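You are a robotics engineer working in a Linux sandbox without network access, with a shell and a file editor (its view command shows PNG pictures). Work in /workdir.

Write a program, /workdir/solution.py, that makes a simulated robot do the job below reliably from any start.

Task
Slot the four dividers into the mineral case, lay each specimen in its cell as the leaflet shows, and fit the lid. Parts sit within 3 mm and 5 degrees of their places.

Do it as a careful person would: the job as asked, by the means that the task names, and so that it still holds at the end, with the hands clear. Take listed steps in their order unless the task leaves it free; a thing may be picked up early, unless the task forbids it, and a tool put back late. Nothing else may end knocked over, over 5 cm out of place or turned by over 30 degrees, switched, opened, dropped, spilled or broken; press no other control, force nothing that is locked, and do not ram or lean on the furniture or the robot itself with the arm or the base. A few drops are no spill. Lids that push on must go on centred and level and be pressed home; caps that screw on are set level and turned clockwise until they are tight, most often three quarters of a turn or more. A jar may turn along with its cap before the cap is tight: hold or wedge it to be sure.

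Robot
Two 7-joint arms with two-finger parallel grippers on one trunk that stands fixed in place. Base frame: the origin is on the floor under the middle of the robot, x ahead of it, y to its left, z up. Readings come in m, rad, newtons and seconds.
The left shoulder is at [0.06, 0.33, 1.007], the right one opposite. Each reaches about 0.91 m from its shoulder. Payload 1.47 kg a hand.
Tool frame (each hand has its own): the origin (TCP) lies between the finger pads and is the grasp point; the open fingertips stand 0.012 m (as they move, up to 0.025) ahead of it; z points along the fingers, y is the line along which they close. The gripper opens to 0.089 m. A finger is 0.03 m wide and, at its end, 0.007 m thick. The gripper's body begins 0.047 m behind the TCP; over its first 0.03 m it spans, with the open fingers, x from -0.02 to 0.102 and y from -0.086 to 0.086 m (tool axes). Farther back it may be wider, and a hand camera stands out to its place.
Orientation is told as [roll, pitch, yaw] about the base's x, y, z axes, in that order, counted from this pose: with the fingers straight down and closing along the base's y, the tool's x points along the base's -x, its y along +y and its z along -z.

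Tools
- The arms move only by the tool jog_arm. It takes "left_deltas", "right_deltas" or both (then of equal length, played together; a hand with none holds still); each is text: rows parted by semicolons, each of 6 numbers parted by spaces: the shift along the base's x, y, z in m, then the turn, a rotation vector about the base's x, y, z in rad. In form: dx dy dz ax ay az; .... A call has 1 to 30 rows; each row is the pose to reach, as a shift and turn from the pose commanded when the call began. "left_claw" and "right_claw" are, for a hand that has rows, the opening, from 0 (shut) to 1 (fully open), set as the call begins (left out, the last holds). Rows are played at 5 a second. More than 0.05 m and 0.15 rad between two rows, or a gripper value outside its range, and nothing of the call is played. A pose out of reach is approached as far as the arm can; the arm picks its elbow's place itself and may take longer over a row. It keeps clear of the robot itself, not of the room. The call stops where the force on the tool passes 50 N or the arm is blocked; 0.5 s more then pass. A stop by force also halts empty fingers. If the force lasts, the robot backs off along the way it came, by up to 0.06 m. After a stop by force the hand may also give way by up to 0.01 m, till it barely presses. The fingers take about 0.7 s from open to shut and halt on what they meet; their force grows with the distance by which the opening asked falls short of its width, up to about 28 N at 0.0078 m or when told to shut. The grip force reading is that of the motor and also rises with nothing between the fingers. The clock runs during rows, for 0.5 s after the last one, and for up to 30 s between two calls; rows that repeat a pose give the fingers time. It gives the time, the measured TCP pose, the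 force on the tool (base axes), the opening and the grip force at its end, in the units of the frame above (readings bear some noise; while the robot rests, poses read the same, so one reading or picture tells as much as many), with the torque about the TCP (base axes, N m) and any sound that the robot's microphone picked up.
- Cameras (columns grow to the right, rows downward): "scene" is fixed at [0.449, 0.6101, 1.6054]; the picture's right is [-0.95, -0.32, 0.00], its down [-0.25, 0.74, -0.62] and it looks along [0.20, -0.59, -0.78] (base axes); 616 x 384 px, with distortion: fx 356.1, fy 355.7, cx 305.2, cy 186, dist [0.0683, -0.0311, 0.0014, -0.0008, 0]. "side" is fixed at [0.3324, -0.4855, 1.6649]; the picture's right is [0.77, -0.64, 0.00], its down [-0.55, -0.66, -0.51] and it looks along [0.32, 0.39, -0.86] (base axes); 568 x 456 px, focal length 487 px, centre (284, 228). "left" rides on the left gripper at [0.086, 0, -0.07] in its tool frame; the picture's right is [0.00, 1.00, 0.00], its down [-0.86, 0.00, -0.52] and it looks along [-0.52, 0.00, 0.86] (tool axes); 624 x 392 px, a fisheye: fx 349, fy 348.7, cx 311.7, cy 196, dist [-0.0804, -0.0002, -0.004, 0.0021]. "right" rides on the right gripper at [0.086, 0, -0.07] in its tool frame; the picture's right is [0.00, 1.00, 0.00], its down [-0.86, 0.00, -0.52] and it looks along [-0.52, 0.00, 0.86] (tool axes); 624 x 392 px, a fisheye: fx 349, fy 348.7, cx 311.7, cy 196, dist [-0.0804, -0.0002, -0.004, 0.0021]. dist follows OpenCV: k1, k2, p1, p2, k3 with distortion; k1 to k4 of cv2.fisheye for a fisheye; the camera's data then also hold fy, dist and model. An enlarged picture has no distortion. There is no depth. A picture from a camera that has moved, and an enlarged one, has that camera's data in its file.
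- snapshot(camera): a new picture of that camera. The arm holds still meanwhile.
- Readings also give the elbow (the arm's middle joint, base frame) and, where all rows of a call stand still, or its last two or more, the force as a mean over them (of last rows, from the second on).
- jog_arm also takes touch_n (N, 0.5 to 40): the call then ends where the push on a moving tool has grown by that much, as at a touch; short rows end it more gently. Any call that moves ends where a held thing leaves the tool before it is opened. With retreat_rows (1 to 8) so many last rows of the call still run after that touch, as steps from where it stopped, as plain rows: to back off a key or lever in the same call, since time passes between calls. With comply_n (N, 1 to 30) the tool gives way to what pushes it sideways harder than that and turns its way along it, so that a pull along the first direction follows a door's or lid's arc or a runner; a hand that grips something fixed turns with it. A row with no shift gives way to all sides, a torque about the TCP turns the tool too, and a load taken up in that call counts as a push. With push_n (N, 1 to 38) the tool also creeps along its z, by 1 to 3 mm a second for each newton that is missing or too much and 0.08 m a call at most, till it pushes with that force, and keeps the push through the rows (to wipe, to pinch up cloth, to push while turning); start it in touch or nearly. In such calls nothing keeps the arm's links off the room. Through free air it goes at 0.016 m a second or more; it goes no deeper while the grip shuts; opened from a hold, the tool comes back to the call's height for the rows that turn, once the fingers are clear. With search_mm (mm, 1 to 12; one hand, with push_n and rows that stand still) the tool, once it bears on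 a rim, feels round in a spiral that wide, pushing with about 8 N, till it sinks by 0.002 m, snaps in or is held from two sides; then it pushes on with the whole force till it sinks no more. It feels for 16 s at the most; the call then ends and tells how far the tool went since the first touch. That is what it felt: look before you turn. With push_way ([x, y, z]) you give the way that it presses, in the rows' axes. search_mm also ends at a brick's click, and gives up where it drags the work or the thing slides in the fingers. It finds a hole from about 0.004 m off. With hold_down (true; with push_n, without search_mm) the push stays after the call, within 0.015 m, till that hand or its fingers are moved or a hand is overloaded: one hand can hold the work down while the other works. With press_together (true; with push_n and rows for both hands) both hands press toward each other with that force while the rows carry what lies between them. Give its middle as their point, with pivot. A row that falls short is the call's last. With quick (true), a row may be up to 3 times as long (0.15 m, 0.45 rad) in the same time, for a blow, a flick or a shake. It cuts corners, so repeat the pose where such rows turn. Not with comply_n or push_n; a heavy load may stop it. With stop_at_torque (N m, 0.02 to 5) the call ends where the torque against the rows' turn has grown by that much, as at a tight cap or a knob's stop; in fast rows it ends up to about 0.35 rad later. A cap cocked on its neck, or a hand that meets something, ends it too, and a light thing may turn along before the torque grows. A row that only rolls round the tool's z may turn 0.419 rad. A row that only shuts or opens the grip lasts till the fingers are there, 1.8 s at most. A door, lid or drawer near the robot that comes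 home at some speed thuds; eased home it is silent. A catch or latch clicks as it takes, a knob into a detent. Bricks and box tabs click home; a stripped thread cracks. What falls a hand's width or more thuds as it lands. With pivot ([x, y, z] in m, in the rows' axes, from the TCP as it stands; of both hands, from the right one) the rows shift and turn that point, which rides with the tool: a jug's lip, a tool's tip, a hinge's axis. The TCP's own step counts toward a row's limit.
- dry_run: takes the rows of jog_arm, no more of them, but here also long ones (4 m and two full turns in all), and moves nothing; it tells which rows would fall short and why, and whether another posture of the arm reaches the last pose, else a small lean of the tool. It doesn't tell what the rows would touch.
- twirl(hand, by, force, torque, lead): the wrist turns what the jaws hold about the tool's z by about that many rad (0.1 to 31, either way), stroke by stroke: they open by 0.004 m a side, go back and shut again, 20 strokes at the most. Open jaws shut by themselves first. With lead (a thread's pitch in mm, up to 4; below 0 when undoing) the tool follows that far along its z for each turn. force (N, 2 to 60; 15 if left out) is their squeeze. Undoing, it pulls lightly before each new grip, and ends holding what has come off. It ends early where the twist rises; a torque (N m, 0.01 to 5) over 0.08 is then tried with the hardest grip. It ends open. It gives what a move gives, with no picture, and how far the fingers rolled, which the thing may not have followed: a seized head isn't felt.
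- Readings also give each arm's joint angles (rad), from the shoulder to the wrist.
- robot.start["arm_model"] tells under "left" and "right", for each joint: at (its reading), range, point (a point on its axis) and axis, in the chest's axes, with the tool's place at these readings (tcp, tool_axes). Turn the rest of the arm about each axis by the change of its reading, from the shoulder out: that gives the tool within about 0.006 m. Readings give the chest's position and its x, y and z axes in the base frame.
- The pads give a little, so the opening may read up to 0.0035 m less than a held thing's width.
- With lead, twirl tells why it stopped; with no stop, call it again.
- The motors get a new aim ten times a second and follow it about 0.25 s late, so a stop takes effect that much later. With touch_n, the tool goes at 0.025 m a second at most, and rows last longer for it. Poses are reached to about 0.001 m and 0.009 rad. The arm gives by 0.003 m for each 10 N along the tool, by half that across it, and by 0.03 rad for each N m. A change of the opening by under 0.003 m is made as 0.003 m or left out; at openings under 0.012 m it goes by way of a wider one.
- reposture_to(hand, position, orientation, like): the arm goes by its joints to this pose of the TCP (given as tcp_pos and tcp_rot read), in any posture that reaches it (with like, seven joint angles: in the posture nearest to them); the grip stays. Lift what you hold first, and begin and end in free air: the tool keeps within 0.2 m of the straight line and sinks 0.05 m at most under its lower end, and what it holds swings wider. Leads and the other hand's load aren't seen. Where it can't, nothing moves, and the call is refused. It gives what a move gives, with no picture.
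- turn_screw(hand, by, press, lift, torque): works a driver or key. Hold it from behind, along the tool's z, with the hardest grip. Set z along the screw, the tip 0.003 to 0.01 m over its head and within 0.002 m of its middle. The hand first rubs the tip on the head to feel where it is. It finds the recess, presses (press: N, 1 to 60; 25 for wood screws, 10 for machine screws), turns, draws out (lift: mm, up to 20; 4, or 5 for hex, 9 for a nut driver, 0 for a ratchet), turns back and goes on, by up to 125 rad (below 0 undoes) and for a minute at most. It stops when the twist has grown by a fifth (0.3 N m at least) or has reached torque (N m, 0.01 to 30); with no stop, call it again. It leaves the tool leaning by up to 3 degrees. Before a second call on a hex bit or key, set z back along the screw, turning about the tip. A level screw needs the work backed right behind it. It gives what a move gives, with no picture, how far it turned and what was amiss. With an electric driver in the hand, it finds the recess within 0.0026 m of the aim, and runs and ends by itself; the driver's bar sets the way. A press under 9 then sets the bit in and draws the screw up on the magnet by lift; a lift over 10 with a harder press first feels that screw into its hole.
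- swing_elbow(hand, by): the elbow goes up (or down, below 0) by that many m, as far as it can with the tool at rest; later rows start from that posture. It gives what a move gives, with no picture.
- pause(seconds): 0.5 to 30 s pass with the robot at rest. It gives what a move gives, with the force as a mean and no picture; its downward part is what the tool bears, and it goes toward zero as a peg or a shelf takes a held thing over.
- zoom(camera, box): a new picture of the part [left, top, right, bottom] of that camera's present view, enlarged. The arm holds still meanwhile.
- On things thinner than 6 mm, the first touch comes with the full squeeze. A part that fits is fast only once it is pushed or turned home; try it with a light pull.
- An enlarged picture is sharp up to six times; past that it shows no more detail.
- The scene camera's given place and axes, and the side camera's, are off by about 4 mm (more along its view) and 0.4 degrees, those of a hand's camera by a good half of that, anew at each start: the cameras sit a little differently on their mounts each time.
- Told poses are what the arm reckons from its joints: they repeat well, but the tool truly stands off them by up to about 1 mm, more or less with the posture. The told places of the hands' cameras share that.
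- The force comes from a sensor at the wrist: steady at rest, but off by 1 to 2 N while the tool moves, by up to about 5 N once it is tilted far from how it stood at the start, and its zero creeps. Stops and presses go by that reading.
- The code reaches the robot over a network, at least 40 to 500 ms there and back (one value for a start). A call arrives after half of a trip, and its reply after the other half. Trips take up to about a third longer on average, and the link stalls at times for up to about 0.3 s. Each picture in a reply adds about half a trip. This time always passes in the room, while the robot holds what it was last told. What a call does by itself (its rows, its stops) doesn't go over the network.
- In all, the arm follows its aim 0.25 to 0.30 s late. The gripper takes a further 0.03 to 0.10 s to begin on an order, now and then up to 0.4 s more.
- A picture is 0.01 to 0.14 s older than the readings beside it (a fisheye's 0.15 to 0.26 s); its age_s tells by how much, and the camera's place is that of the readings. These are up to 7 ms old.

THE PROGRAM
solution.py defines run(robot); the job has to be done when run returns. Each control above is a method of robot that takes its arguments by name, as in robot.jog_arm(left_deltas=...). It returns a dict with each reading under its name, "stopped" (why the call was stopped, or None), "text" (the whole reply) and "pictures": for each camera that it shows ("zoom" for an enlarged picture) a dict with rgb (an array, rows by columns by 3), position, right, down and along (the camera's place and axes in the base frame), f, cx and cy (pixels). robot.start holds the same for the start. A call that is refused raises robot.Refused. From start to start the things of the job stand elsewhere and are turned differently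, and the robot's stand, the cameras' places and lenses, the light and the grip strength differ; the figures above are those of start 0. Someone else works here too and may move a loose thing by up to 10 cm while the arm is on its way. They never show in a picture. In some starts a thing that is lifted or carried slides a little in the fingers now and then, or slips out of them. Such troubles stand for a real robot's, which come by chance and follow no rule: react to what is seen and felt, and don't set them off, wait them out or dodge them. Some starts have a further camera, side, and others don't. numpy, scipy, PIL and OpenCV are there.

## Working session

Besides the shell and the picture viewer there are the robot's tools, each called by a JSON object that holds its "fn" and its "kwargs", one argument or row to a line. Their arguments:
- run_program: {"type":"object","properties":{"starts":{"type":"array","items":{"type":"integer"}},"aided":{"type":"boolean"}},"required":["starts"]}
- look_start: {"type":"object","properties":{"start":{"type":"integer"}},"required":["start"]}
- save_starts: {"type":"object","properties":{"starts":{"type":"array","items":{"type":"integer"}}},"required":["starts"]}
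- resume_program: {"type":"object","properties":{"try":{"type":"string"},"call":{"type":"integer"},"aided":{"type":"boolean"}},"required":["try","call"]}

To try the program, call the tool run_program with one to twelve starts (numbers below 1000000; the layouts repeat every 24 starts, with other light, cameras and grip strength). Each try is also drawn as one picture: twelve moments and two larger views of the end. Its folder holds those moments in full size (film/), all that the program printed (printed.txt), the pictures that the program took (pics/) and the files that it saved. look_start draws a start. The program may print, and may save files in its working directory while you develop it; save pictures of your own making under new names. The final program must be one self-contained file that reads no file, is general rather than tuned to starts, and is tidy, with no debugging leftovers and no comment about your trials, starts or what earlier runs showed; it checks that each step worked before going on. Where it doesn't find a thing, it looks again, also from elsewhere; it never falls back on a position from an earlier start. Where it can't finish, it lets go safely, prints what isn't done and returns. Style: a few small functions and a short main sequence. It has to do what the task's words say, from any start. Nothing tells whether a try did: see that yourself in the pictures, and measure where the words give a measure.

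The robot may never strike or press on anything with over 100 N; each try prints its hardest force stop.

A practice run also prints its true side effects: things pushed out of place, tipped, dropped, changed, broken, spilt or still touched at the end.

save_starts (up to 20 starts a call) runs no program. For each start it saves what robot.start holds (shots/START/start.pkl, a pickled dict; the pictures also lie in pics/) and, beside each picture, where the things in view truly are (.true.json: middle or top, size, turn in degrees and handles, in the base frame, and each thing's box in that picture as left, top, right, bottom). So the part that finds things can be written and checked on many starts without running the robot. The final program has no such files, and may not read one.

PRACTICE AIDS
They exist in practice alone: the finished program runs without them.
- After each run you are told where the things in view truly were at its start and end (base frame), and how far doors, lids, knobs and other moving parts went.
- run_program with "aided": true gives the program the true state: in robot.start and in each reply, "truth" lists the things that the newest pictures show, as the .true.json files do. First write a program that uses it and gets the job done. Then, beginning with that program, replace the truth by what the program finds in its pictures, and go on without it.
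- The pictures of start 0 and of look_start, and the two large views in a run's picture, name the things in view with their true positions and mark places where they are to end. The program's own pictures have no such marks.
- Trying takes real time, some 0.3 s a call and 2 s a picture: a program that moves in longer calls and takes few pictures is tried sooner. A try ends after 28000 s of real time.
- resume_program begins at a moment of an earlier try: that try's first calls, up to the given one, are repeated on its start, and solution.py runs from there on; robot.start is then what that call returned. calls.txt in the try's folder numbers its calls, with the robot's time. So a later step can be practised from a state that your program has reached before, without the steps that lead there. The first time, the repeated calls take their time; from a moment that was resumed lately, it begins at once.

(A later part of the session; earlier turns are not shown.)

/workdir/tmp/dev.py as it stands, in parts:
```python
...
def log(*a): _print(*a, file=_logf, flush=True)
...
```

{"fn": "run_program", "kwargs": {
  "starts": [2,4,5,6],
  "aided": true
}}

```text
start 2: the program ran to its end; ended at 3789 s after 1191 calls; force stops 0; side effects: none; picture: runs/017_start2/film.png
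truly, at the start (base frame, m): mineral case middle [0.674, 0.055, 0.767], turned -90.0 degrees; long divider middle [0.55, 0.32, 0.76], turned -90.0 degrees; short divider middle [0.77, -0.21, 0.76], turned -90.0 degrees; long divider middle [0.59, 0.32, 0.76], turned -90.0 degrees; short divider middle [0.81, -0.21, 0.76], turned -90.0 degrees; jasper specimen middle [0.685, -0.347, 0.754], turned -176.0 degrees; malachite specimen middle [0.564, -0.135, 0.759], turned -63.0 degrees; quartz specimen middle [0.67, -0.203, 0.759], turned 100.0 degrees; sodalite specimen middle [0.779, -0.335, 0.759], turned 164.0 degrees; sulphur specimen middle [0.558, -0.343, 0.756], turned -38.0 degrees; amethyst specimen middle [0.619, -0.205, 0.759], turned -77.0 degrees; rhodonite specimen middle [0.72, -0.285, 0.759], turned 40.0 degrees; obsidian specimen middle [0.701, -0.136, 0.759], turned -66.0 degrees; calcite specimen middle [0.622, -0.351, 0.751], turned 119.0 degrees; glazed case lid middle [0.769, 0.395, 0.763], turned 96.0 degrees
truly, at the end (base frame, m): mineral case middle [0.676, 0.058, 0.767], turned -89.0 degrees; long divider middle [0.646, 0.057, 0.768], turned -90.0 degrees; short divider middle [0.676, 0.023, 0.768], turned -179.0 degrees; long divider middle [0.706, 0.058, 0.768], turned 91.0 degrees; short divider middle [0.676, 0.092, 0.768], turned -179.0 degrees; jasper specimen middle [0.738, 0.127, 0.767], turned -90.0 degrees; malachite specimen middle [0.739, 0.059, 0.767], turned -90.0 degrees; quartz specimen middle [0.74, -0.01, 0.767], turned -89.0 degrees; sodalite specimen middle [0.678, 0.126, 0.767], turned -89.0 degrees; sulphur specimen middle [0.677, 0.057, 0.767], turned -86.0 degrees; amethyst specimen middle [0.679, -0.01,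 0.767], turned -88.0 degrees; rhodonite specimen middle [0.619, 0.125, 0.767], turned -90.0 degrees; obsidian specimen middle [0.619, 0.057, 0.767], turned -89.0 degrees; calcite specimen middle [0.621, -0.011, 0.767], turned -90.0 degrees; glazed case lid middle [0.771, 0.401, 0.763], turned 97.0 degrees
Not done: lid

start 4: the program ran to its end; ended at 720 s after 239 calls; force stops 0; side effects: none; picture: runs/017_start4/film.png
truly, at the start (base frame, m): mineral case middle [0.674, 0.055, 0.767], turned -90.0 degrees; long divider middle [0.55, 0.32, 0.76], turned -90.0 degrees; short divider middle [0.77, -0.21, 0.76], turned -90.0 degrees; long divider middle [0.59, 0.32, 0.76], turned -90.0 degrees; short divider middle [0.81, -0.21, 0.76], turned -90.0 degrees; jasper specimen middle [0.566, -0.303, 0.759], turned 80.0 degrees; malachite specimen middle [0.665, -0.281, 0.759], turned 93.0 degrees; quartz specimen middle [0.701, -0.209, 0.759], turned -107.0 degrees; sodalite specimen middle [0.736, -0.346, 0.755], turned -137.0 degrees; sulphur specimen middle [0.632, -0.135, 0.759], turned -113.0 degrees; amethyst specimen middle [0.666, -0.345, 0.756], turned -124.0 degrees; rhodonite specimen middle [0.563, -0.21, 0.759], turned -104.0 degrees; obsidian specimen middle [0.701, -0.136, 0.759], turned -66.0 degrees; calcite specimen middle [0.724, -0.277, 0.759], turned 127.0 degrees; glazed case lid middle [0.74, 0.417, 0.764], turned 90.0 degrees
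truly, at the end (base frame, m): mineral case middle [0.674, 0.055, 0.767], turned -90.0 degrees; long divider middle [0.705, 0.056, 0.768], turned -90.0 degrees; short divider middle [0.77, -0.21, 0.76], turned -90.0 degrees; long divider middle [0.569, 0.324, 0.75], turned -90.0 degrees; short divider middle [0.81, -0.21, 0.76], turned -90.0 degrees; jasper specimen middle [0.566, -0.303, 0.759], turned 80.0 degrees; malachite specimen middle [0.665, -0.281, 0.759], turned 93.0 degrees; quartz specimen middle [0.701, -0.209, 0.759], turned -107.0 degrees; sodalite specimen middle [0.736, -0.346, 0.755], turned -137.0 degrees; sulphur specimen middle [0.631, -0.135, 0.759], turned -113.0 degrees; amethyst specimen middle [0.666, -0.345, 0.756], turned -124.0 degrees; rhodonite specimen middle [0.563, -0.21, 0.759], turned -104.0 degrees; obsidian specimen middle [0.701, -0.136, 0.759], turned -66.0 degrees; calcite specimen middle [0.724, -0.277, 0.759], turned 127.0 degrees; glazed case lid middle [0.74, 0.417, 0.764], turned 90.0 degrees
Not done: near long divider

start 5: the program ran to its end; ended at 1438 s after 473 calls; force stops 0; side effects: none; picture: runs/017_start5/film.png
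truly, at the start (base frame, m): mineral case middle [0.674, 0.055, 0.767], turned -90.0 degrees; long divider middle [0.55, 0.32, 0.76], turned -90.0 degrees; short divider middle [0.77, -0.21, 0.76], turned -90.0 degrees; long divider middle [0.59, 0.32, 0.76], turned -90.0 degrees; short divider middle [0.81, -0.21, 0.76], turned -90.0 degrees; jasper specimen middle [0.659, -0.311, 0.759], turned 31.0 degrees; malachite specimen middle [0.726, -0.278, 0.759], turned 24.0 degrees; quartz specimen middle [0.644, -0.227, 0.759], turned 65.0 degrees; sodalite specimen middle [0.708, -0.139, 0.759], turned -103.0 degrees; sulphur specimen middle [0.632, -0.135, 0.759], turned -113.0 degrees; amethyst specimen middle [0.563, -0.282, 0.759], turned -102.0 degrees; rhodonite specimen middle [0.556, -0.149, 0.759], turned 118.0 degrees; obsidian specimen middle [0.707, -0.209, 0.759], turned -123.0 degrees; calcite specimen middle [0.568, -0.35, 0.754], turned -44.0 degrees; glazed case lid middle [0.73, 0.325, 0.764], turned -90.0 degrees; blue craft board middle [0.685, 0.055, 0.748], turned -90.0 degrees
truly, at the end (base frame, m): mineral case middle [0.675, 0.052, 0.767], turned -91.0 degrees; long divider middle [0.646, 0.053, 0.768], turned 89.0 degrees; short divider middle [0.675, 0.018, 0.768], turned 179.0 degrees; long divider middle [0.705, 0.052, 0.768], turned -91.0 degrees; short divider middle [0.676, 0.086, 0.768], turned 179.0 degrees; jasper specimen middle [0.658, -0.312, 0.759], turned 31.0 degrees; malachite specimen middle [0.725, 0.002, 0.772], turned -35.0 degrees; quartz specimen middle [0.745, -0.027, 0.767], turned -90.0 degrees; sodalite specimen middle [0.707, -0.139, 0.759], turned -104.0 degrees; sulphur specimen middle [0.63, -0.136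, 0.759], turned -113.0 degrees; amethyst specimen middle [0.561, -0.282, 0.759], turned -102.0 degrees; rhodonite specimen middle [0.555, -0.149, 0.759], turned 118.0 degrees; obsidian specimen middle [0.706, -0.21, 0.759], turned -123.0 degrees; calcite specimen middle [0.568, -0.35, 0.754], turned -42.0 degrees; glazed case lid middle [0.73, 0.325, 0.764], turned -90.0 degrees
Not done: malachite

start 6: the program ran to its end; ended at 2774 s after 892 calls; force stops 0; side effects: none; picture: runs/017_start6/film.png
truly, at the start (base frame, m): mineral case middle [0.674, 0.055, 0.767], turned -90.0 degrees; long divider middle [0.55, 0.32, 0.76], turned -90.0 degrees; short divider middle [0.77, -0.21, 0.76], turned -90.0 degrees; long divider middle [0.59, 0.32, 0.76], turned -90.0 degrees; short divider middle [0.81, -0.21, 0.76], turned -90.0 degrees; jasper specimen middle [0.674, -0.281, 0.759], turned 104.0 degrees; malachite specimen middle [0.671, -0.356, 0.753], turned 176.0 degrees; quartz specimen middle [0.765, -0.348, 0.755], turned 116.0 degrees; sodalite specimen middle [0.622, -0.354, 0.751], turned 52.0 degrees; sulphur specimen middle [0.632, -0.135, 0.759], turned -113.0 degrees; amethyst specimen middle [0.563, -0.282, 0.759], turned -102.0 degrees; rhodonite specimen middle [0.556, -0.139, 0.759], turned -138.0 degrees; obsidian specimen middle [0.701, -0.136, 0.759], turned -66.0 degrees; calcite specimen middle [0.571, -0.203, 0.759], turned -24.0 degrees; glazed case lid middle [0.73, 0.325, 0.764], turned -90.0 degrees; blue craft board middle [0.685, 0.055, 0.748], turned -90.0 degrees
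truly, at the end (base frame, m): mineral case middle [0.67, 0.056, 0.767], turned -90.0 degrees; long divider middle [0.641, 0.056, 0.768], turned 90.0 degrees; short divider middle [0.671, 0.09, 0.768], turned 180.0 degrees; long divider middle [0.701, 0.056, 0.768], turned -90.0 degrees; short divider middle [0.671, 0.022, 0.768], turned 180.0 degrees; jasper specimen middle [0.735, 0.124, 0.767], turned -89.0 degrees; malachite specimen middle [0.734, 0.057, 0.767], turned -91.0 degrees; quartz specimen middle [0.733, -0.012, 0.767], turned -89.0 degrees; sodalite specimen middle [0.674, 0.125, 0.767], turned -90.0 degrees; sulphur specimen middle [0.674, 0.056, 0.767], turned -89.0 degrees; amethyst specimen middle [0.673, -0.011, 0.767], turned -91.0 degrees; rhodonite specimen middle [0.614, 0.124, 0.767], turned -90.0 degrees; obsidian specimen middle [0.613, 0.056, 0.767], turned -90.0 degrees; calcite specimen middle [0.614, -0.011, 0.767], turned -91.0 degrees; glazed case lid middle [0.639, -0.187, 0.764], turned 91.0 degrees
Not done: lid
```

```bash
cd /workdir && ls runs | tail -5 && cat > tmp/ins.sh <<'E'
#!/bin/bash
# summary of installs in runs
for r in "$@"; do echo "== $r"; grep -h '^INSTALL\|left the tool' runs/$r/log.txt | sed 's/.*left the tool.*/SLIP/; s/INSTALL //; s/ divider//; s/ t [0-9]* (.*//; s/ call//; s/ True//' | tr '\n' ';'; echo; done
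E
chmod +x tmp/ins.sh; tmp/ins.sh 017_start{2,4,5,6}
```

```text
016_start2
017_start2
017_start4
017_start5
017_start6
== 017_start2
far long 90;near long 125;left short 160;right short 278;quartz 310;malachite 440;jasper 495;amethyst 527;sulphur 614;sodalite 763;calcite 797;obsidian 827;rhodonite 910;lid False 1190;
== 017_start4
far long 74;SLIP;near long False 236;
== 017_start5
far long 75;near long 114;left short 206;right short 261;quartz 295;SLIP;malachite False 471;
== 017_start6
far long 74;near long 113;left short 151;right short 190;quartz 240;malachite 374;jasper 425;amethyst 456;sulphur 485;sodalite 537;calcite 570;obsidian 599;rhodonite 628;SLIP;SLIP;lid False 891;
```

```bash
cd /workdir && for r in 2 6; do echo == $r; grep -v '^   c' runs/017_start$r/log.txt | sed -n '/INSTALL rhodonite/,$p' | cut -c1-170 | head -42; done
```

```text
== 2
INSTALL rhodonite True call 910 t 2913 (50s)
  best lid [768.1 393.5 757.7] yaw 6.2 tilt 3.0 support 0.85 d [ 2.1 -4.5 -3.3] [-2.4  1.9  0.2] (0s)
  best lid [768.1 393.5 757.7] yaw 6.2 tilt 3.0 support 0.85 d [ 0.  0. -0.] [-0.  0.  0.] (0s)
MEASURE lid True [768.1 393.5 757.7] yaw 6.2 tilt 3.0 TRUE [0.77, 0.394, 0.763] yaw 186.0 tilt 3  (1s)
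ROUTE lid left seat cost 0.3 w 20.0+24.0 take [ 0.24  0.05 -0.02] hold [0.14 0.08 0.01] (1s)
  refine lid [768.6 393.7 758.4] yaw 6.1 tilt 3.0 support 0.80 d [0.4 0.2 0.6] [ 0.1  0.1 -0.1] (0s)
  feel 3N left 0.4 (0s)
TAKE lid True width 21.6 (20.0) (0s)
  aim off [-0. -0.  0.] gap 10.0 (0s)
  refine case [675.6  58.1 748. ] yaw 0.7 tilt 0.0 support 0.00 d [0. 0. 0.] [0. 0. 0.] (0s)
SIGHT lid False [675.7  58.5 815.6] yaw 0.6 tilt 0.1 TRUE [0.677, 0.059, 0.821] yaw 180.0 tilt 0 (0s)
  aim off [-0. -0.  0.] gap 10.0 (0s)
  feel 2N left 3.8 (0s)
PUTDOWN (1s)
CARRY lid off [ 96.9 333.8 -36.5] mm [-2.3  1.9  5.5] deg (1s)
  best lid [767.6 393.7 757.8] yaw 6.2 tilt 3.1 support 0.79 d [-0.7  0.6 -0.6] [0.  0.2 0. ] (0s)
  best lid [767.6 393.7 757.8] yaw 6.2 tilt 3.1 support 0.79 d [-0.  0. -0.] [ 0.  0. -0.] (0s)
MEASURE lid True [767.6 393.7 757.8] yaw 6.2 tilt 3.1 TRUE [0.769, 0.395, 0.763] yaw 186.0 tilt 3  (1s)
  best case [674.9  57.8 746.7] yaw 0.6 tilt 0.0 support 0.77 d [-0.7 -0.3 -1.3] [ 0.  -0.  -0.1] (0s)
  best case [674.9  57.8 746.7] yaw 0.6 tilt 0.0 support 0.77 d [ 0. -0. -0.] [ 0. -0.  0.] (0s)
MEASURE case True [674.9  57.8 748. ] yaw 0.6 tilt 0.0 TRUE [0.676, 0.058, 0.767] yaw 1.0 tilt 0  (1s)
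ROUTE lid left seat cost 0.3 w 20.0+24.0 take [ 0.27  0.04 -0.02] hold [0.18 0.08 0.01] (1s)
  refine lid [767.7 393.9 758.3] yaw 6.1 tilt 3.0 support 0.80 d [0.1 0.2 0.5] [ 0.1  0.  -0.1] (0s)
  feel 3N left 0.9 (0s)
TAKE lid True width 21.6 (20.0) (0s)
  aim off [0. 0. 0.] gap 10.0 (0s)
  refine case [674.9  57.8 748. ] yaw 0.6 tilt 0.0 support 0.00 d [0. 0. 0.] [ 0.  0. -0.] (0s)
SIGHT lid False [674.5  57.7 815.5] yaw 0.5 tilt 0.3 TRUE [0.676, 0.058, 0.821] yaw 181.0 tilt 0 (0s)
  aim off [ 0. -0.  0.] gap 10.0 (0s)
  feel 2N left 3.5 (0s)
PUTDOWN (1s)
CARRY lid off [ 96.3 335.  -36.7] mm [-2.2  2.4  5.5] deg (1s)
  best lid [767.4 394.4 758. ] yaw 6.5 tilt 3.1 support 0.82 d [-0.1  0.6 -0.4] [-0.1 -0.3  0.4] (0s)
  best lid [767.4 394.4 758. ] yaw 6.5 tilt 3.1 support 0.82 d [ 0.  0. -0.] [-0.  0.  0.] (0s)
MEASURE lid True [767.4 394.4 758. ] yaw 6.5 tilt 3.1 TRUE [0.769, 0.395, 0.763] yaw 186.0 tilt 3  (1s)
  best case [675.1  57.8 746.6] yaw 0.6 tilt 0.0 support 0.80 d [ 0.2  0.1 -1.4] [0. 0. 0.] (0s)
  best case [675.1  57.8 746.6] yaw 0.6 tilt 0.0 support 0.80 d [-0. -0. -0.] [ 0.  0. -0.] (0s)
MEASURE case True [675.1  57.8 748. ] yaw 0.6 tilt 0.0 TRUE [0.676, 0.058, 0.767] yaw 1.0 tilt 0  (1s)
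ROUTE lid left seat cost 0.3 w 20.0+24.0 take [ 0.23  0.05 -0.02] hold [0.13 0.08 0.01] (1s)
  refine lid [767.7 394.3 758.6] yaw 6.4 tilt 3.1 support 0.79 d [ 0.3 -0.1  0.6] [ 0.1  0.  -0.1] (0s)
  feel 3N left 0.4 (0s)
TAKE lid True width 21.6 (20.0) (0s)
== 6
INSTALL rhodonite True call 628 t 1969 (9s)
  best lid [729.1 325.1 760.7] yaw -0.1 tilt 0.1 support 0.90 d [-0.9 -0.9 -0.3] [-0.1 -0.1 -0.1] (0s)
  best lid [729.1 325.1 760.7] yaw -0.1 tilt 0.1 support 0.90 d [-0.  0. -0.] [-0. -0.  0.] (0s)
MEASURE lid True [729.1 325.1 760.7] yaw -0.1 tilt 0.1 TRUE [0.729, 0.324, 0.764] yaw 0.0 tilt 0  (1s)
ROUTE lid left seat cost 0.2 w 20.0+24.0 take [ 2.16  0.   -0.  ] hold [-0.98  0.   -0.  ] (2s)
  refine lid [729.5 324.8 760.9] yaw -0.1 tilt 0.0 support 0.76 d [ 0.4 -0.3  0.2] [0.1 0.1 0. ] (0s)
  feel 3N left 0.4 (0s)
TAKE lid True width 21.9 (20.0) (0s)
  aim off [-0.  0. -0.] gap 10.0 (0s)
CARRY lid off [ 58.2 268.8  22.1] mm [ 0.2  0.1 -0.1] deg (0s)
  best lid [729.4 320.3 800.6] yaw -0.1 tilt 3.1 support 0.18 d [ -0.4  -4.3 -16.5] [-3.2  0.5  0.1] (0s)
  best lid [729.4 320.7 791.2] yaw -0.1 tilt 4.5 support 0.23 d [-0.   0.4 -9.4] [-1.5 -0.4  0. ] (0s)
MEASURE lid False [729.8 324.5 817.1] yaw -0.2 tilt 0.2 TRUE [0.729, 0.324, 0.764] yaw 0.0 tilt 0  (1s)
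SWEEP (0s)
  best lid [729.6 324.  760.5] yaw -0.1 tilt 0.0 support 0.91 d [ 1.6 -2.  -0.5] [-0.  -0.  -0.1] (0s)
  best lid [729.6 324.  760.5] yaw -0.1 tilt 0.0 support 0.91 d [ 0. -0. -0.] [ 0.  0. -0.] (0s)
MEASURE lid True [729.6 324.  760.5] yaw -0.1 tilt 0.0 TRUE [0.729, 0.324, 0.764] yaw 0.0 tilt 0  (1s)
ROUTE lid left seat cost 0.2 w 20.0+24.0 take [-2.01  0.   -0.  ] hold [ 1.13 -0.   -0.  ] (2s)
  refine lid [729.6 324.4 761.1] yaw -0.1 tilt 0.2 support 0.87 d [0.  0.4 0.5] [-0.1 -0.2  0. ] (0s)
  feel 3N left 0.3 (0s)
TAKE lid True width 21.6 (20.0) (0s)
  aim off [-0.  0.  0.] gap 10.0 (0s)
  refine case [671.1  55.9 748. ] yaw -0.1 tilt 0.0 support 0.00 d [0. 0. 0.] [0. 0. 0.] (0s)
SIGHT lid False [671.6  55.9 816. ] yaw 179.6 tilt 0.2 TRUE [0.672, 0.057, 0.819] yaw 180.0 tilt 0 (0s)
  aim off [-0. -0.  0.] gap 10.0 (0s)
  feel 2N left 6.5 (0s)
  aim off [-0. -0.  0.] gap 10.0 (0s)
  feel 2N left 6.6 (0s)
  aim off [-0. -0.  0.] gap 10.0 (0s)
  feel 2N left 6.5 (0s)
  aim off [-0. -0.  0.] gap 10.0 (0s)
  feel 2N left 5.2 (0s)
PUTDOWN (2s)
CARRY lid off [114.9 250.4 -30.8] mm [-0.1 -0.1 -0.3] deg (2s)
  best lid [ 556.8 -191.7  760.7] yaw -178.3 tilt 0.0 support 0.90 d [ 1.1  2.6 -3.5] [-0.  -0.1  2. ] (0s)
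  best lid [ 556.8 -191.7  760.7] yaw -178.3 tilt 0.0 support 0.90 d [0. 0. 0.] [-0.  0. -0.] (0s)
MEASURE lid True [ 556.8 -191.7  760.7] yaw -178.3 tilt 0.0 TRUE [0.557, -0.191, 0.764] yaw 182.0 tilt 0  (1s)
  best case [671.   55.7 747.9] yaw -0.1 tilt 0.1 support 0.74 d [-0.1 -0.1 -0.1] [-0.1 -0.1 -0. ] (0s)
  best case [671.   55.7 747.9] yaw -0.1 tilt 0.1 support 0.74 d [-0. -0. -0.] [-0. -0. -0.] (0s)
MEASURE case True [671.   55.7 748. ] yaw -0.1 tilt 0.0 TRUE [0.67, 0.056, 0.767] yaw 0.0 tilt 0  (1s)
ROUTE lid right seat cost 0.3 w 20.0+24.0 take [0.59 0.09 0.06] hold [0.56 0.09 0.06] (2s)
  refine lid [ 556.8 -191.7  760.7] yaw -178.3 tilt 0.1 support 0.94 d [0.1 0.  0. ] [-0.  -0.   0.1] (0s)
```

```bash
cd /workdir && ls && wc -l src/*.py && cat src/head.py src/consts.py src/geom.py
```

```text
build.sh
dev.sh
old
pics
runs
shots
solution.py
src
start0
tmp
  190 src/arm.py
   17 src/consts.py
   98 src/geom.py
   16 src/head.py
  380 src/job.py
  272 src/kit.py
   41 src/stones.py
  202 src/view.py
 1216 total
"""Fit the dividers, the specimens and the lid into the mineral case.

Every part goes the same way: it is found and measured with the hand cameras, gripped, measured again
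in the hand, lowered by touch and looked at in its place. Lengths are in m, poses are 4x4 matrices.
"""
from collections import namedtuple
from copy import copy
from itertools import product

import cv2
import numpy as np
from numpy.linalg import inv, norm
from scipy.ndimage import distance_transform_edt, uniform_filter1d
from scipy.optimize import least_squares
from scipy.spatial import ConvexHull
from scipy.spatial.transform import Rotation

UP = np.array([0, 0, 1.0])
DOWN = np.diag([1.0, -1, -1, 1])
OPEN = 0.089                  # the gripper's full opening
BOARD = 0.748                 # height of the craft board's top; the table is 8 mm lower
FLOOR, RIM = 0.0085, 0.039    # the case's floor and rim above the board
WARM = np.array([2, 0, -2.0])  # the step in log colour from the board or the table to wood
BRIGHT, YELLOW = np.array([1.3, 1.3, 1.3]), np.array([1, 4, -5.0])
HOPELESS = 100                 # the cost of a move that can't be made
RANDOM = np.random.default_rng(0)

COLOURS = {
    "board": (87, 97, 115), "table": (157, 150, 149), "lining": (235, 224, 200), "frame": (150, 105, 85),
    "quartz": (240, 236, 232), "malachite": (85, 160, 108), "jasper": (205, 85, 68), "amethyst": (170, 115, 195),
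    "sulphur": (238, 222, 90), "sodalite": (105, 120, 190), "calcite": (245, 190, 115), "obsidian": (60, 55, 52),
    "rhodonite": (242, 155, 176)}
PALE = ("lining", "quartz", "calcite", "sulphur")  # what the dividers and the case's lining can look like


# ---------------------------------------------------------------- geometry

def pose(at=(0, 0, 0), turn=(0, 0, 0)):
    """The pose with this position and rotation vector, or a stack of them."""
    at, turn = np.broadcast_arrays(np.array(at, float), np.array(turn, float))
    T = np.zeros(at.shape[:-1] + (4, 4))
    T[..., :3, :3], T[..., :3, 3], T[..., 3, 3] = Rotation.from_rotvec(turn.copy()).as_matrix(), at, 1
    return T


def turn_of(T):
    return Rotation.from_matrix(T[..., :3, :3]).as_rotvec()


def yaw_of(T):
    return np.arctan2(T[..., 1, 0] - T[..., 0, 1], T[..., 0, 0] + T[..., 1, 1])


def put(T, points):
    return np.asarray(points, float) @ np.swapaxes(T[..., :3, :3], -1, -2) + (T[:, None, :3, 3] if T.ndim > 2 else T[:3, 3])


def nudge(T, shift=(0, 0, 0), turn=(0, 0, 0)):
    """T shifted, and turned about its own origin, along the base's axes."""
    return pose(T[..., :3, 3] + shift, turn) @ pose(-T[..., :3, 3]) @ T


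def blend(A, B, share):
    """The pose, or the poses, that lie this share of the way from A to B."""
    return nudge(A, np.multiply.outer(share, (B - A)[:3, 3]), np.multiply.outer(share, turn_of(B @ inv(A))))


def apart(A, B):
    """The distance and the angle between two poses."""
    return norm(A[:3, 3] - B[:3, 3]), norm(turn_of(inv(A) @ B))


def wrap(angle):
    return (angle + np.pi) % (2 * np.pi) - np.pi


def box(size, middle=(0, 0, 0), step=np.inf):
    """The corners of a box, or a grid of points in it."""
    counts = np.maximum(np.ceil(np.divide(size, step)), 1).astype(int) + 1
    return np.array(list(product(*(np.linspace(-.5, .5, count) for count in counts)))) * size + middle


def frame(size, width, middle):
    """The four bars of a rectangular frame."""
    return [box(np.where(axis, width, size), middle + side * (np.array(size) - width) / 2 * axis)
            for axis in np.eye(3)[:2] for side in (-1, 1)]


def faces(corners):
    """The planes of a convex body, as rows of outward normal and offset."""
    return np.unique(ConvexHull(corners).equations.round(5), axis=0)


def clearance(points, solids):
    """How far each set of points keeps from the solids and from all that is under them, up to 1 cm."""
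    flat = np.float32(points.reshape(-1, 3).T)
    gaps, least, most = np.full(flat.shape[1], 0.01), flat.min(1, initial=9), flat.max(1, initial=-9)
    for corners in solids:
        low, high = np.float32(corners.min(0) - (0.01, 0.01, 9)), np.float32(corners.max(0) + 0.01)
        if (low < most).all() and (least < high).all():
            near = np.flatnonzero(((flat > low[:, None]) & (flat < high[:, None])).all(0))
            planes = faces(np.r_[corners, corners * [1, 1, 0]])
            gaps[near] = np.minimum(gaps[near], (planes[:, :3] @ flat[:, near] + planes[:, 3:]).max(0))
    return gaps.reshape(points.shape[:-1]).min(-1)


def search(cost, size, count=2500):
    """The point of a unit cube, of so many dimensions, with about the least cost."""
    tries = RANDOM.random((count, size))
    for _ in range(7):
        best = tries[np.argsort(cost(tries))[:20]]
        steps = RANDOM.normal(size=(240, size)) * 10 ** RANDOM.uniform(-2.7, -0.7, (240, size))
        tries = np.r_[best, np.clip(np.repeat(best, 12, 0) + steps, 0, 1)]
    return best[:1]


def between(shares, *ranges):
    """The columns of shares from 0 to 1, each stretched to its range."""
    return [low + (high - low) * share for share, (low, high) in zip(shares.T, ranges)]


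def tool_pose(at, heading, lean=(0, 0)):
    """A hand pointing down: its camera's side faces the heading, its fingers lean along x and y."""
    return pose(at, np.dot(lean, [(0, -1, 0), (1, 0, 0)])) @ pose(turn=np.multiply.outer(heading, UP)) @ DOWN


def attitude(T):
    """The heading and the lean of a tool pose."""
    x, y, z = np.moveaxis(T[..., :3, 2], -1, 0)
    ratio = 1 / np.sinc(np.arctan2(np.hypot(x, y), -z) / np.pi)
    return np.stack([yaw_of(T @ DOWN), x * ratio, y * ratio], -1)
```

```bash
cd /workdir && cat src/view.py src/stones.py | cut -c1-220
```

```text
# ---------------------------------------------------------------- pictures

def camera_pose(picture):
    axes = Rotation.from_matrix(np.c_[picture["right"], picture["down"], picture["along"]])
    return pose(picture["position"], axes.as_rotvec())


def shade(colour):
    """Colours as two hue terms and a brightness, each in units of how much it varies with the light."""
    red, green, blue = np.moveaxis(np.log(np.add(colour, 12.0)), -1, 0)
    return np.stack([(red - green) / 0.1, (blue - green) / 0.1, (red + green + blue) / 0.8], -1)


def likeness(colour):
    """For each of the known colours, how likely it is that a pixel shows it."""
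    miss = ((shade(colour)[..., None, :] - shade(list(COLOURS.values()))) ** 2).sum(-1)
    chance = (1 + miss / 4) ** -4
    return dict(zip(COLOURS, np.moveaxis(chance / chance.sum(-1, keepdims=True), -1, 0)))


def sample(image, pixels, beyond=0):
    """An image's values at a 2-d array of pixels."""
    return cv2.remap(image, np.float32(pixels), None, cv2.INTER_LINEAR, borderValue=beyond)


class View:
    """An undistorted picture with the pose of its camera and the fingers that stand in it."""

    def __init__(self, picture, mount, hand):
        self.camera, self.hand = camera_pose(picture) @ mount, hand
        self.f, self.centre = picture["f"], np.array([picture["cx"], picture["cy"]]) - 0.5
        self.rgb = cv2.GaussianBlur(picture["rgb"].astype(np.float32), (0, 0), 0.8)
        self.free = np.ones(self.rgb.shape[:2], np.uint8)

    def pixels(self, points):
        seen = (points - self.camera[:3, 3]) @ self.camera[:3, :3]
        return seen[..., :2] / np.maximum(seen[..., 2:], 1e-3) * self.f + self.centre

    def scale(self, point):
        """Pixels per metre at a point."""
        return self.f / norm(point - self.camera[:3, 3])

    def past(self, solids, points=None):
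        """This view without the fingers and these solids, or just those that may hide these points."""
        view = copy(self)
        view.free = self.free.copy()
        for corners in self.hand + solids:
            planes = faces(corners)
            if points is None or (np.vstack([points, self.camera[:3, 3]]) @ planes[:, :3].T + planes[:, 3]).min(0).max() < -0.003:
                hull = cv2.convexHull(self.pixels(corners).clip(-2e4, 2e4).astype(np.int32))
                cv2.fillConvexPoly(view.free, hull, 0)
                cv2.polylines(view.free, [hull], True, 0, int(0.003 * self.scale(corners.mean(0))) + 1)
        return view

    def colours(self, pixels):
        """The colours at a 2-d array of pixels, and which of them can be seen."""
        return sample(self.rgb, pixels), sample(self.free, pixels) > 0

    def line_gaps(self, point):
        """For each pixel, how far it is from a long straight edge, at the scale of things near a point."""
        blank, scale = np.ones_like(self.free), self.scale(point)
        for channel in (0, 2):
            lines = cv2.createLineSegmentDetector(quant=1.0).detect(np.uint8(80 * np.log(self.rgb[..., channel] + 12) - 195))[0]
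            cv2.polylines(blank, [np.int32(16 * ends) for ends in lines.reshape(-1, 2, 2) if norm(ends[0] - ends[1]) > 0.02 * scale], False, 0, shift=4)
        return cv2.distanceTransform(blank, cv2.DIST_L2, 3) / scale

    def tangents(self, pixels, normals):
        """The planes through the camera that touch an outline at these pixels: normals and offsets."""
        across = np.c_[normals, -((pixels - self.centre) * normals).sum(1) / self.f] @ self.camera[:3, :3].T
        across /= norm(across, axis=1, keepdims=True)
        return np.c_[across, across @ self.camera[:3, 3]]


def creases(corners, eye):
    """Both ends of the sharp edges that a convex body shows to the eye within its outline."""
    hull = ConvexHull(corners)
    front, normals, beside = hull.equations @ np.r_[eye, 1] > 0, hull.equations[:, :3], hull.neighbors
    sharp = (normals[:, None] * normals[beside]).sum(2) < 0.93
    face, corner = np.nonzero(sharp & front[:, None] & front[beside] & (beside > np.arange(len(front))[:, None]))
    return corners[hull.simplices[face[:, None], (corner[:, None] + (1, 2)) % 3]]


def outline(view, T, corners, creased):
    """Points along a convex body's outline in the picture, and its creases if asked: with pixels and normals."""
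    ring = corners[cv2.convexHull(np.float32(view.pixels(put(T, corners))), returnPoints=False)[:, 0]]
    lines = np.stack([ring, np.roll(ring, -1, 0)], 1)
    if creased:
        lines = np.r_[lines, creases(corners, put(inv(T), view.camera[:3, 3]))]
    sides = np.diff(view.pixels(put(T, lines)), axis=1)[:, 0]
    lengths = norm(sides, axis=1)
    counts = np.clip(1.5 * np.sqrt(lengths) - 2, 0, 40).astype(int)
    side = np.repeat(np.arange(len(lines)), counts)
    share = np.concatenate([(np.arange(n) + 1) / (n + 1) for n in counts])[:, None]
    points = lines[side, 0] * (1 - share) + lines[side, 1] * share
    return points, view.pixels(put(T, points)), sides[side, ::-1] * [1, -1] / lengths[side, None]


def edges(view, T, corners, tint, reach):
    """Search across a body's outline for where its tint ends; without a tint, for any edge, at its creases too.

    Gives the outline's points, the pixels found for them, the normals and how clear each edge is (below 0: hidden).
    """
    points, pixels, normals = outline(view, T, corners, tint is None)
    if not len(points):
        return points, pixels, normals, np.zeros(0)
    n, rows = int(np.clip(reach * view.scale(put(T, corners).mean(0)), 2, 60)) + 5, np.arange(len(points))
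    colour, seen = view.colours(pixels[:, None] + np.arange(-n, n + 1)[:, None] * normals[:, None])
    level = uniform_filter1d(np.log(colour + 12), 3, axis=1)
    change = level[:, :-8] - level[:, 8:]
    drop = np.clip(3 * norm(change, axis=2) if tint is None else change @ tint, 0, 1) * seen[:, :-8] * seen[:, 8:]
    steep = norm(colour[:, 3:-5] - colour[:, 5:-3], axis=2)
    at = (np.sqrt(steep) * drop)[:, 1:-1].argmax(1) + 1
    for _ in range(2):
        at = np.clip(at + np.argmax([steep[rows, at + i] for i in (-1, 0, 1)], 0) - 1, 1, 2 * n - 9)
    before, peak, after = (steep[rows, at + i] for i in (-1, 0, 1))
    fine = np.clip((after - before) / np.maximum(2 * (2 * peak - before - after), 1e-6), -1, 1)
    found = pixels + (at + fine + 4 - n)[:, None] * normals
    return points, found, normals, np.where(seen[:, n - 5:n + 6].all(1), drop[rows, at], -1)


def fit(views, T, marks, slack, reaches):
    """Move the pose T until the outlines of its marks, (corners, tint), lie on edges in the views.

    slack is how far T may be off, as shifts along and turns about its own axes; the cameras of all but
    the last view may be a little off too. Gives the pose and the share of outline that is borne out.
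    """
    start, slack = T, np.r_[slack, np.full(3 * len(views) - 3, 0.0005), 0, 0, 0]
    step, shifts = 0 * slack, np.zeros((len(views), 3))
    for reach in reaches:
        rows = []
        for index, view in enumerate(views):
            for corners, tint in marks(T, view.camera[:3, 3]) if callable(marks) else marks:
                points, found, normals, clear = edges(view, nudge(T, shifts[index]), corners, tint, reach)
                rows.append(np.c_[points, view.tangents(found, normals), clear, np.full(len(clear), index)])
        rows = np.vstack(rows)
        points, across, (offset, clear, index) = rows[:, :3], rows[:, 3:6], rows[:, 6:].T
        if (clear > 0).sum() < 12:
            return start, 0.0
        own = (np.eye(len(views))[index.astype(int), :, None] * across[:, None]).reshape(len(points), -1)
        for _ in range(4):
            miss = (put(T, points) * across).sum(1) + own @ shifts.ravel() - offset
            slope = np.c_[across @ start[:3, :3], np.cross(points, across @ T[:3, :3]), own] * slack
            weight = (clear > 0.3) * clear / (1 + (miss / (reach / 4)) ** 2) ** 2 / (reach / 2) ** 2
            step -= np.linalg.solve(slope.T * weight @ slope + np.eye(len(step)), slope.T @ (weight * miss) + step)
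            shift, turn, *shifts = (step * slack).reshape(-1, 3)
            T, shifts = start @ pose(shift, turn), np.array(shifts)
    return T, np.mean((abs(miss) < reach / 2) & (clear > 0.3)) / max(np.mean(clear >= 0), 0.4)


def ring(size, width, weight):
    """A stencil of four strips along the inside of a rectangle's sides."""
    return [(np.ptp(bar, axis=0)[:2], bar.mean(0)[:2], weight / 4) for bar in frame((*size, 0), width, 0)]


def match(chart, stencil, yaw, step):
    """Slide a turned stencil of weighted rectangles, (size, middle, weight), over a chart."""
    half = int(max(norm(np.abs(middle) + np.divide(size, 2)) for size, middle, _ in stencil) / step) + 1
    cells, kernel = np.dstack(np.mgrid[-half:half + 1, -half:half + 1]) * step @ pose(turn=yaw * UP)[:2, :2], 0
    for size, middle, weight in stencil:
        mask = np.clip((np.divide(size, 2) - abs(cells - middle)) / step + 0.5, 0, 1).prod(-1)
        kernel = kernel + weight * mask / mask.sum()
    return cv2.filter2D(np.float32(chart), -1, kernel, borderType=cv2.BORDER_REPLICATE)


class Chart:
    """Several views laid together as one map of the table's colours, seen from straight above."""
    step = 0.002
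    cells = np.stack(np.meshgrid(np.arange(0.44, 0.94, step), np.arange(-0.72, 0.66, step), [BOARD + 0.018],
                                 indexing="ij"), -1)[:, :, 0]

    def __init__(self, views):
        self.maps, total = dict.fromkeys(COLOURS, 0), 0
        for view in views:
            colour, seen = view.past([]).colours(view.pixels(self.cells))
            shown = colour[seen & (self.cells[..., 0] < 0.84)]
            board = np.median(shown[np.argsort(shown[:, 0] - shown[:, 2])[:len(shown) // 8]], axis=0)
            colour = colour * np.clip(COLOURS["board"] / board, 0.7, 1.4)
            weight = seen / norm(self.cells - view.camera[:3, 3], axis=2) ** 16
            self.maps = {name: self.maps[name] + weight * like for name, like in likeness(colour).items()}
            total = total + weight
        nearest = tuple(distance_transform_edt(total == 0, return_indices=True)[1])
        self.maps = {name: like[nearest] / total[nearest] for name, like in self.maps.items()}

    def under(self, solids):
        """Which cells lie under or close beside these solids."""
        mask = np.zeros(self.cells.shape[:2], np.uint8)
        for corners in solids:
            cv2.fillConvexPoly(mask, cv2.convexHull(np.int32((corners - self.cells[0, 0])[:, 1::-1] / self.step)), 1)
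        return cv2.dilate(mask, np.ones((7, 7)))

    def find(self, part, chance):
        """The pose at which all of a part's stencils match best, weighed by each cell's chance, or None."""
        chart = sum(self.maps[name] for name in part.colours)
        scores = chance * np.array([np.min([match(chart, stencil, yaw, self.step) for stencil in part.stencils], 0)
                                    for yaw in part.yaws])
        turn, row, column = np.unravel_index(scores.argmax(), scores.shape)
        self.score = scores.max()
        if scores.max() > 0.05:
            return pose([*self.cells[row, column, :2], BOARD + part.height], part.yaws[turn] * UP)
        return None

# The specimens in the leaflet's order, far row first and from right to left, each with its corners
# (x,y,z in 0.1 mm) as the leaflet shows it lying in its cell.
SPECIMENS = {
    "quartz": """
        -23,-141,-105 -12,-148,-105 84,-108,-105 96,65,-105 12,147,-105 -73,121,-105 -140,-105,-61 -18,-174,-54
        -7,-176,-55 156,-8,-43 74,147,-56 -18,170,-67 -155,45,-44 -97,-152,34 92,-133,-34 133,-93,31 25,170,24
        -157,-16,44 -59,-78,98 -3,-175,49 135,50,43 74,68,103 -80,141,47 -83,62,93 49,-92,111""",
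    "malachite": """
        -121,-57,-105 -5,-142,-105 108,-62,-105 110,43,-105 -19,149,-105 -119,60,-105 -143,-3,-43 -95,-162,-73
        60,-168,-47 137,-11,-44 99,128,-42 38,190,-68 -138,-29,24 -42,-186,19 -35,-191,16 1,180,29 -123,123,27
        -21,-120,104 65,-172,48 148,-12,49 83,136,48 39,90,104 -123,123,43 -128,103,36 -97,20,80 69,-59,113""",
    "jasper": """
        -33,-142,-105 106,76,-105 60,136,-105 -123,-91,-65 -23,-175,-52 113,-120,-61 146,24,-62 40,171,-49
        -83,145,-59 -137,68,-44 -138,67,-60 -141,53,-61 -140,0,20 18,-174,29 125,-86,20 131,90,30 50,163,17
        -100,136,31 -115,-137,48 70,-65,103 126,95,43 126,102,40 -43,-90,117 25,115,110 -82,62,115""",
    "amethyst": """
        -124,-36,-105 -37,-147,-105 72,-124,-105 115,29,-105 34,145,-105 -71,124,-105 -141,-10,-47 -90,-154,-57
        134,-36,-50 98,133,-63 -26,168,-74 -105,-148,27 111,-132,21 -44,185,26 -135,74,28 -26,-109,103 -15,-178,44
        137,-3,52 77,69,82 72,167,42 -75,76,99 72,-59,111""",
    "sulphur": """
        -114,-68,-105 8,-141,-105 77,122,-105 5,163,-105 -124,-74,-46 -28,-173,-65 129,-110,-73 152,-5,-67
        54,169,-39 -76,153,-48 -150,56,-66 65,-175,23 -108,127,27 -153,25,29 -74,-59,103 -83,-154,48 149,-75,50
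        97,41,89 138,82,43 59,165,43 -35,114,98 19,-105,107""",
    "sodalite": """
        -128,-3,-105 -24,-138,-105 117,-14,-105 24,143,-105 -88,119,-105 -150,-6,-71 -89,-143,-51 34,-192,-47
        126,65,-67 11,183,-63 -3,192,-67 -109,119,-59 130,-116,-31 154,49,30 51,160,31 -134,52,21 -70,-84,103
        -108,-141,37 6,-167,43 117,-90,40 81,-45,84 -73,158,44 41,101,108 -86,44,119""",
    "calcite": """
        -118,-4,-105 -72,-118,-105 49,-127,-105 123,-12,-105 56,126,-105 -55,126,-105 27,-182,-49 133,-67,-58
        121,119,-39 0,178,-64 -116,118,-37 -45,-179,16 -41,-179,19 117,-94,18 158,26,17 -59,165,31 -147,-88,52
        -1,-109,89 91,20,82 94,141,39 -51,106,104 -159,58,39 -85,-31,111""",
    "obsidian": """
        -47,-124,-105 101,-89,-105 116,46,-105 55,134,-105 -103,90,-105 -130,-54,-62 141,13,-47 106,160,-37
        -56,185,-46 -148,47,-56 -50,-165,24 -15,-185,-35 115,-117,19 116,-109,26 139,21,16 78,177,31 -80,-53,94
        -108,-116,36 75,93,96 -61,160,50 -144,38,43 28,-96,117 -41,99,116""",
    "rhodonite": """
        -5,-147,-105 83,-107,-105 116,50,-105 1,161,-105 -134,-107,-54 24,-185,-73 123,-77,-48 147,23,-55 84,165,-71
        -68,180,-46 -156,56,-48 -144,-44,23 59,-149,33 -124,89,21 -42,-175,41 45,-98,87 159,-19,37 78,81,97
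        110,128,37 -31,178,39 -81,59,97 -57,-74,109 -49,-83,105""",
}
```

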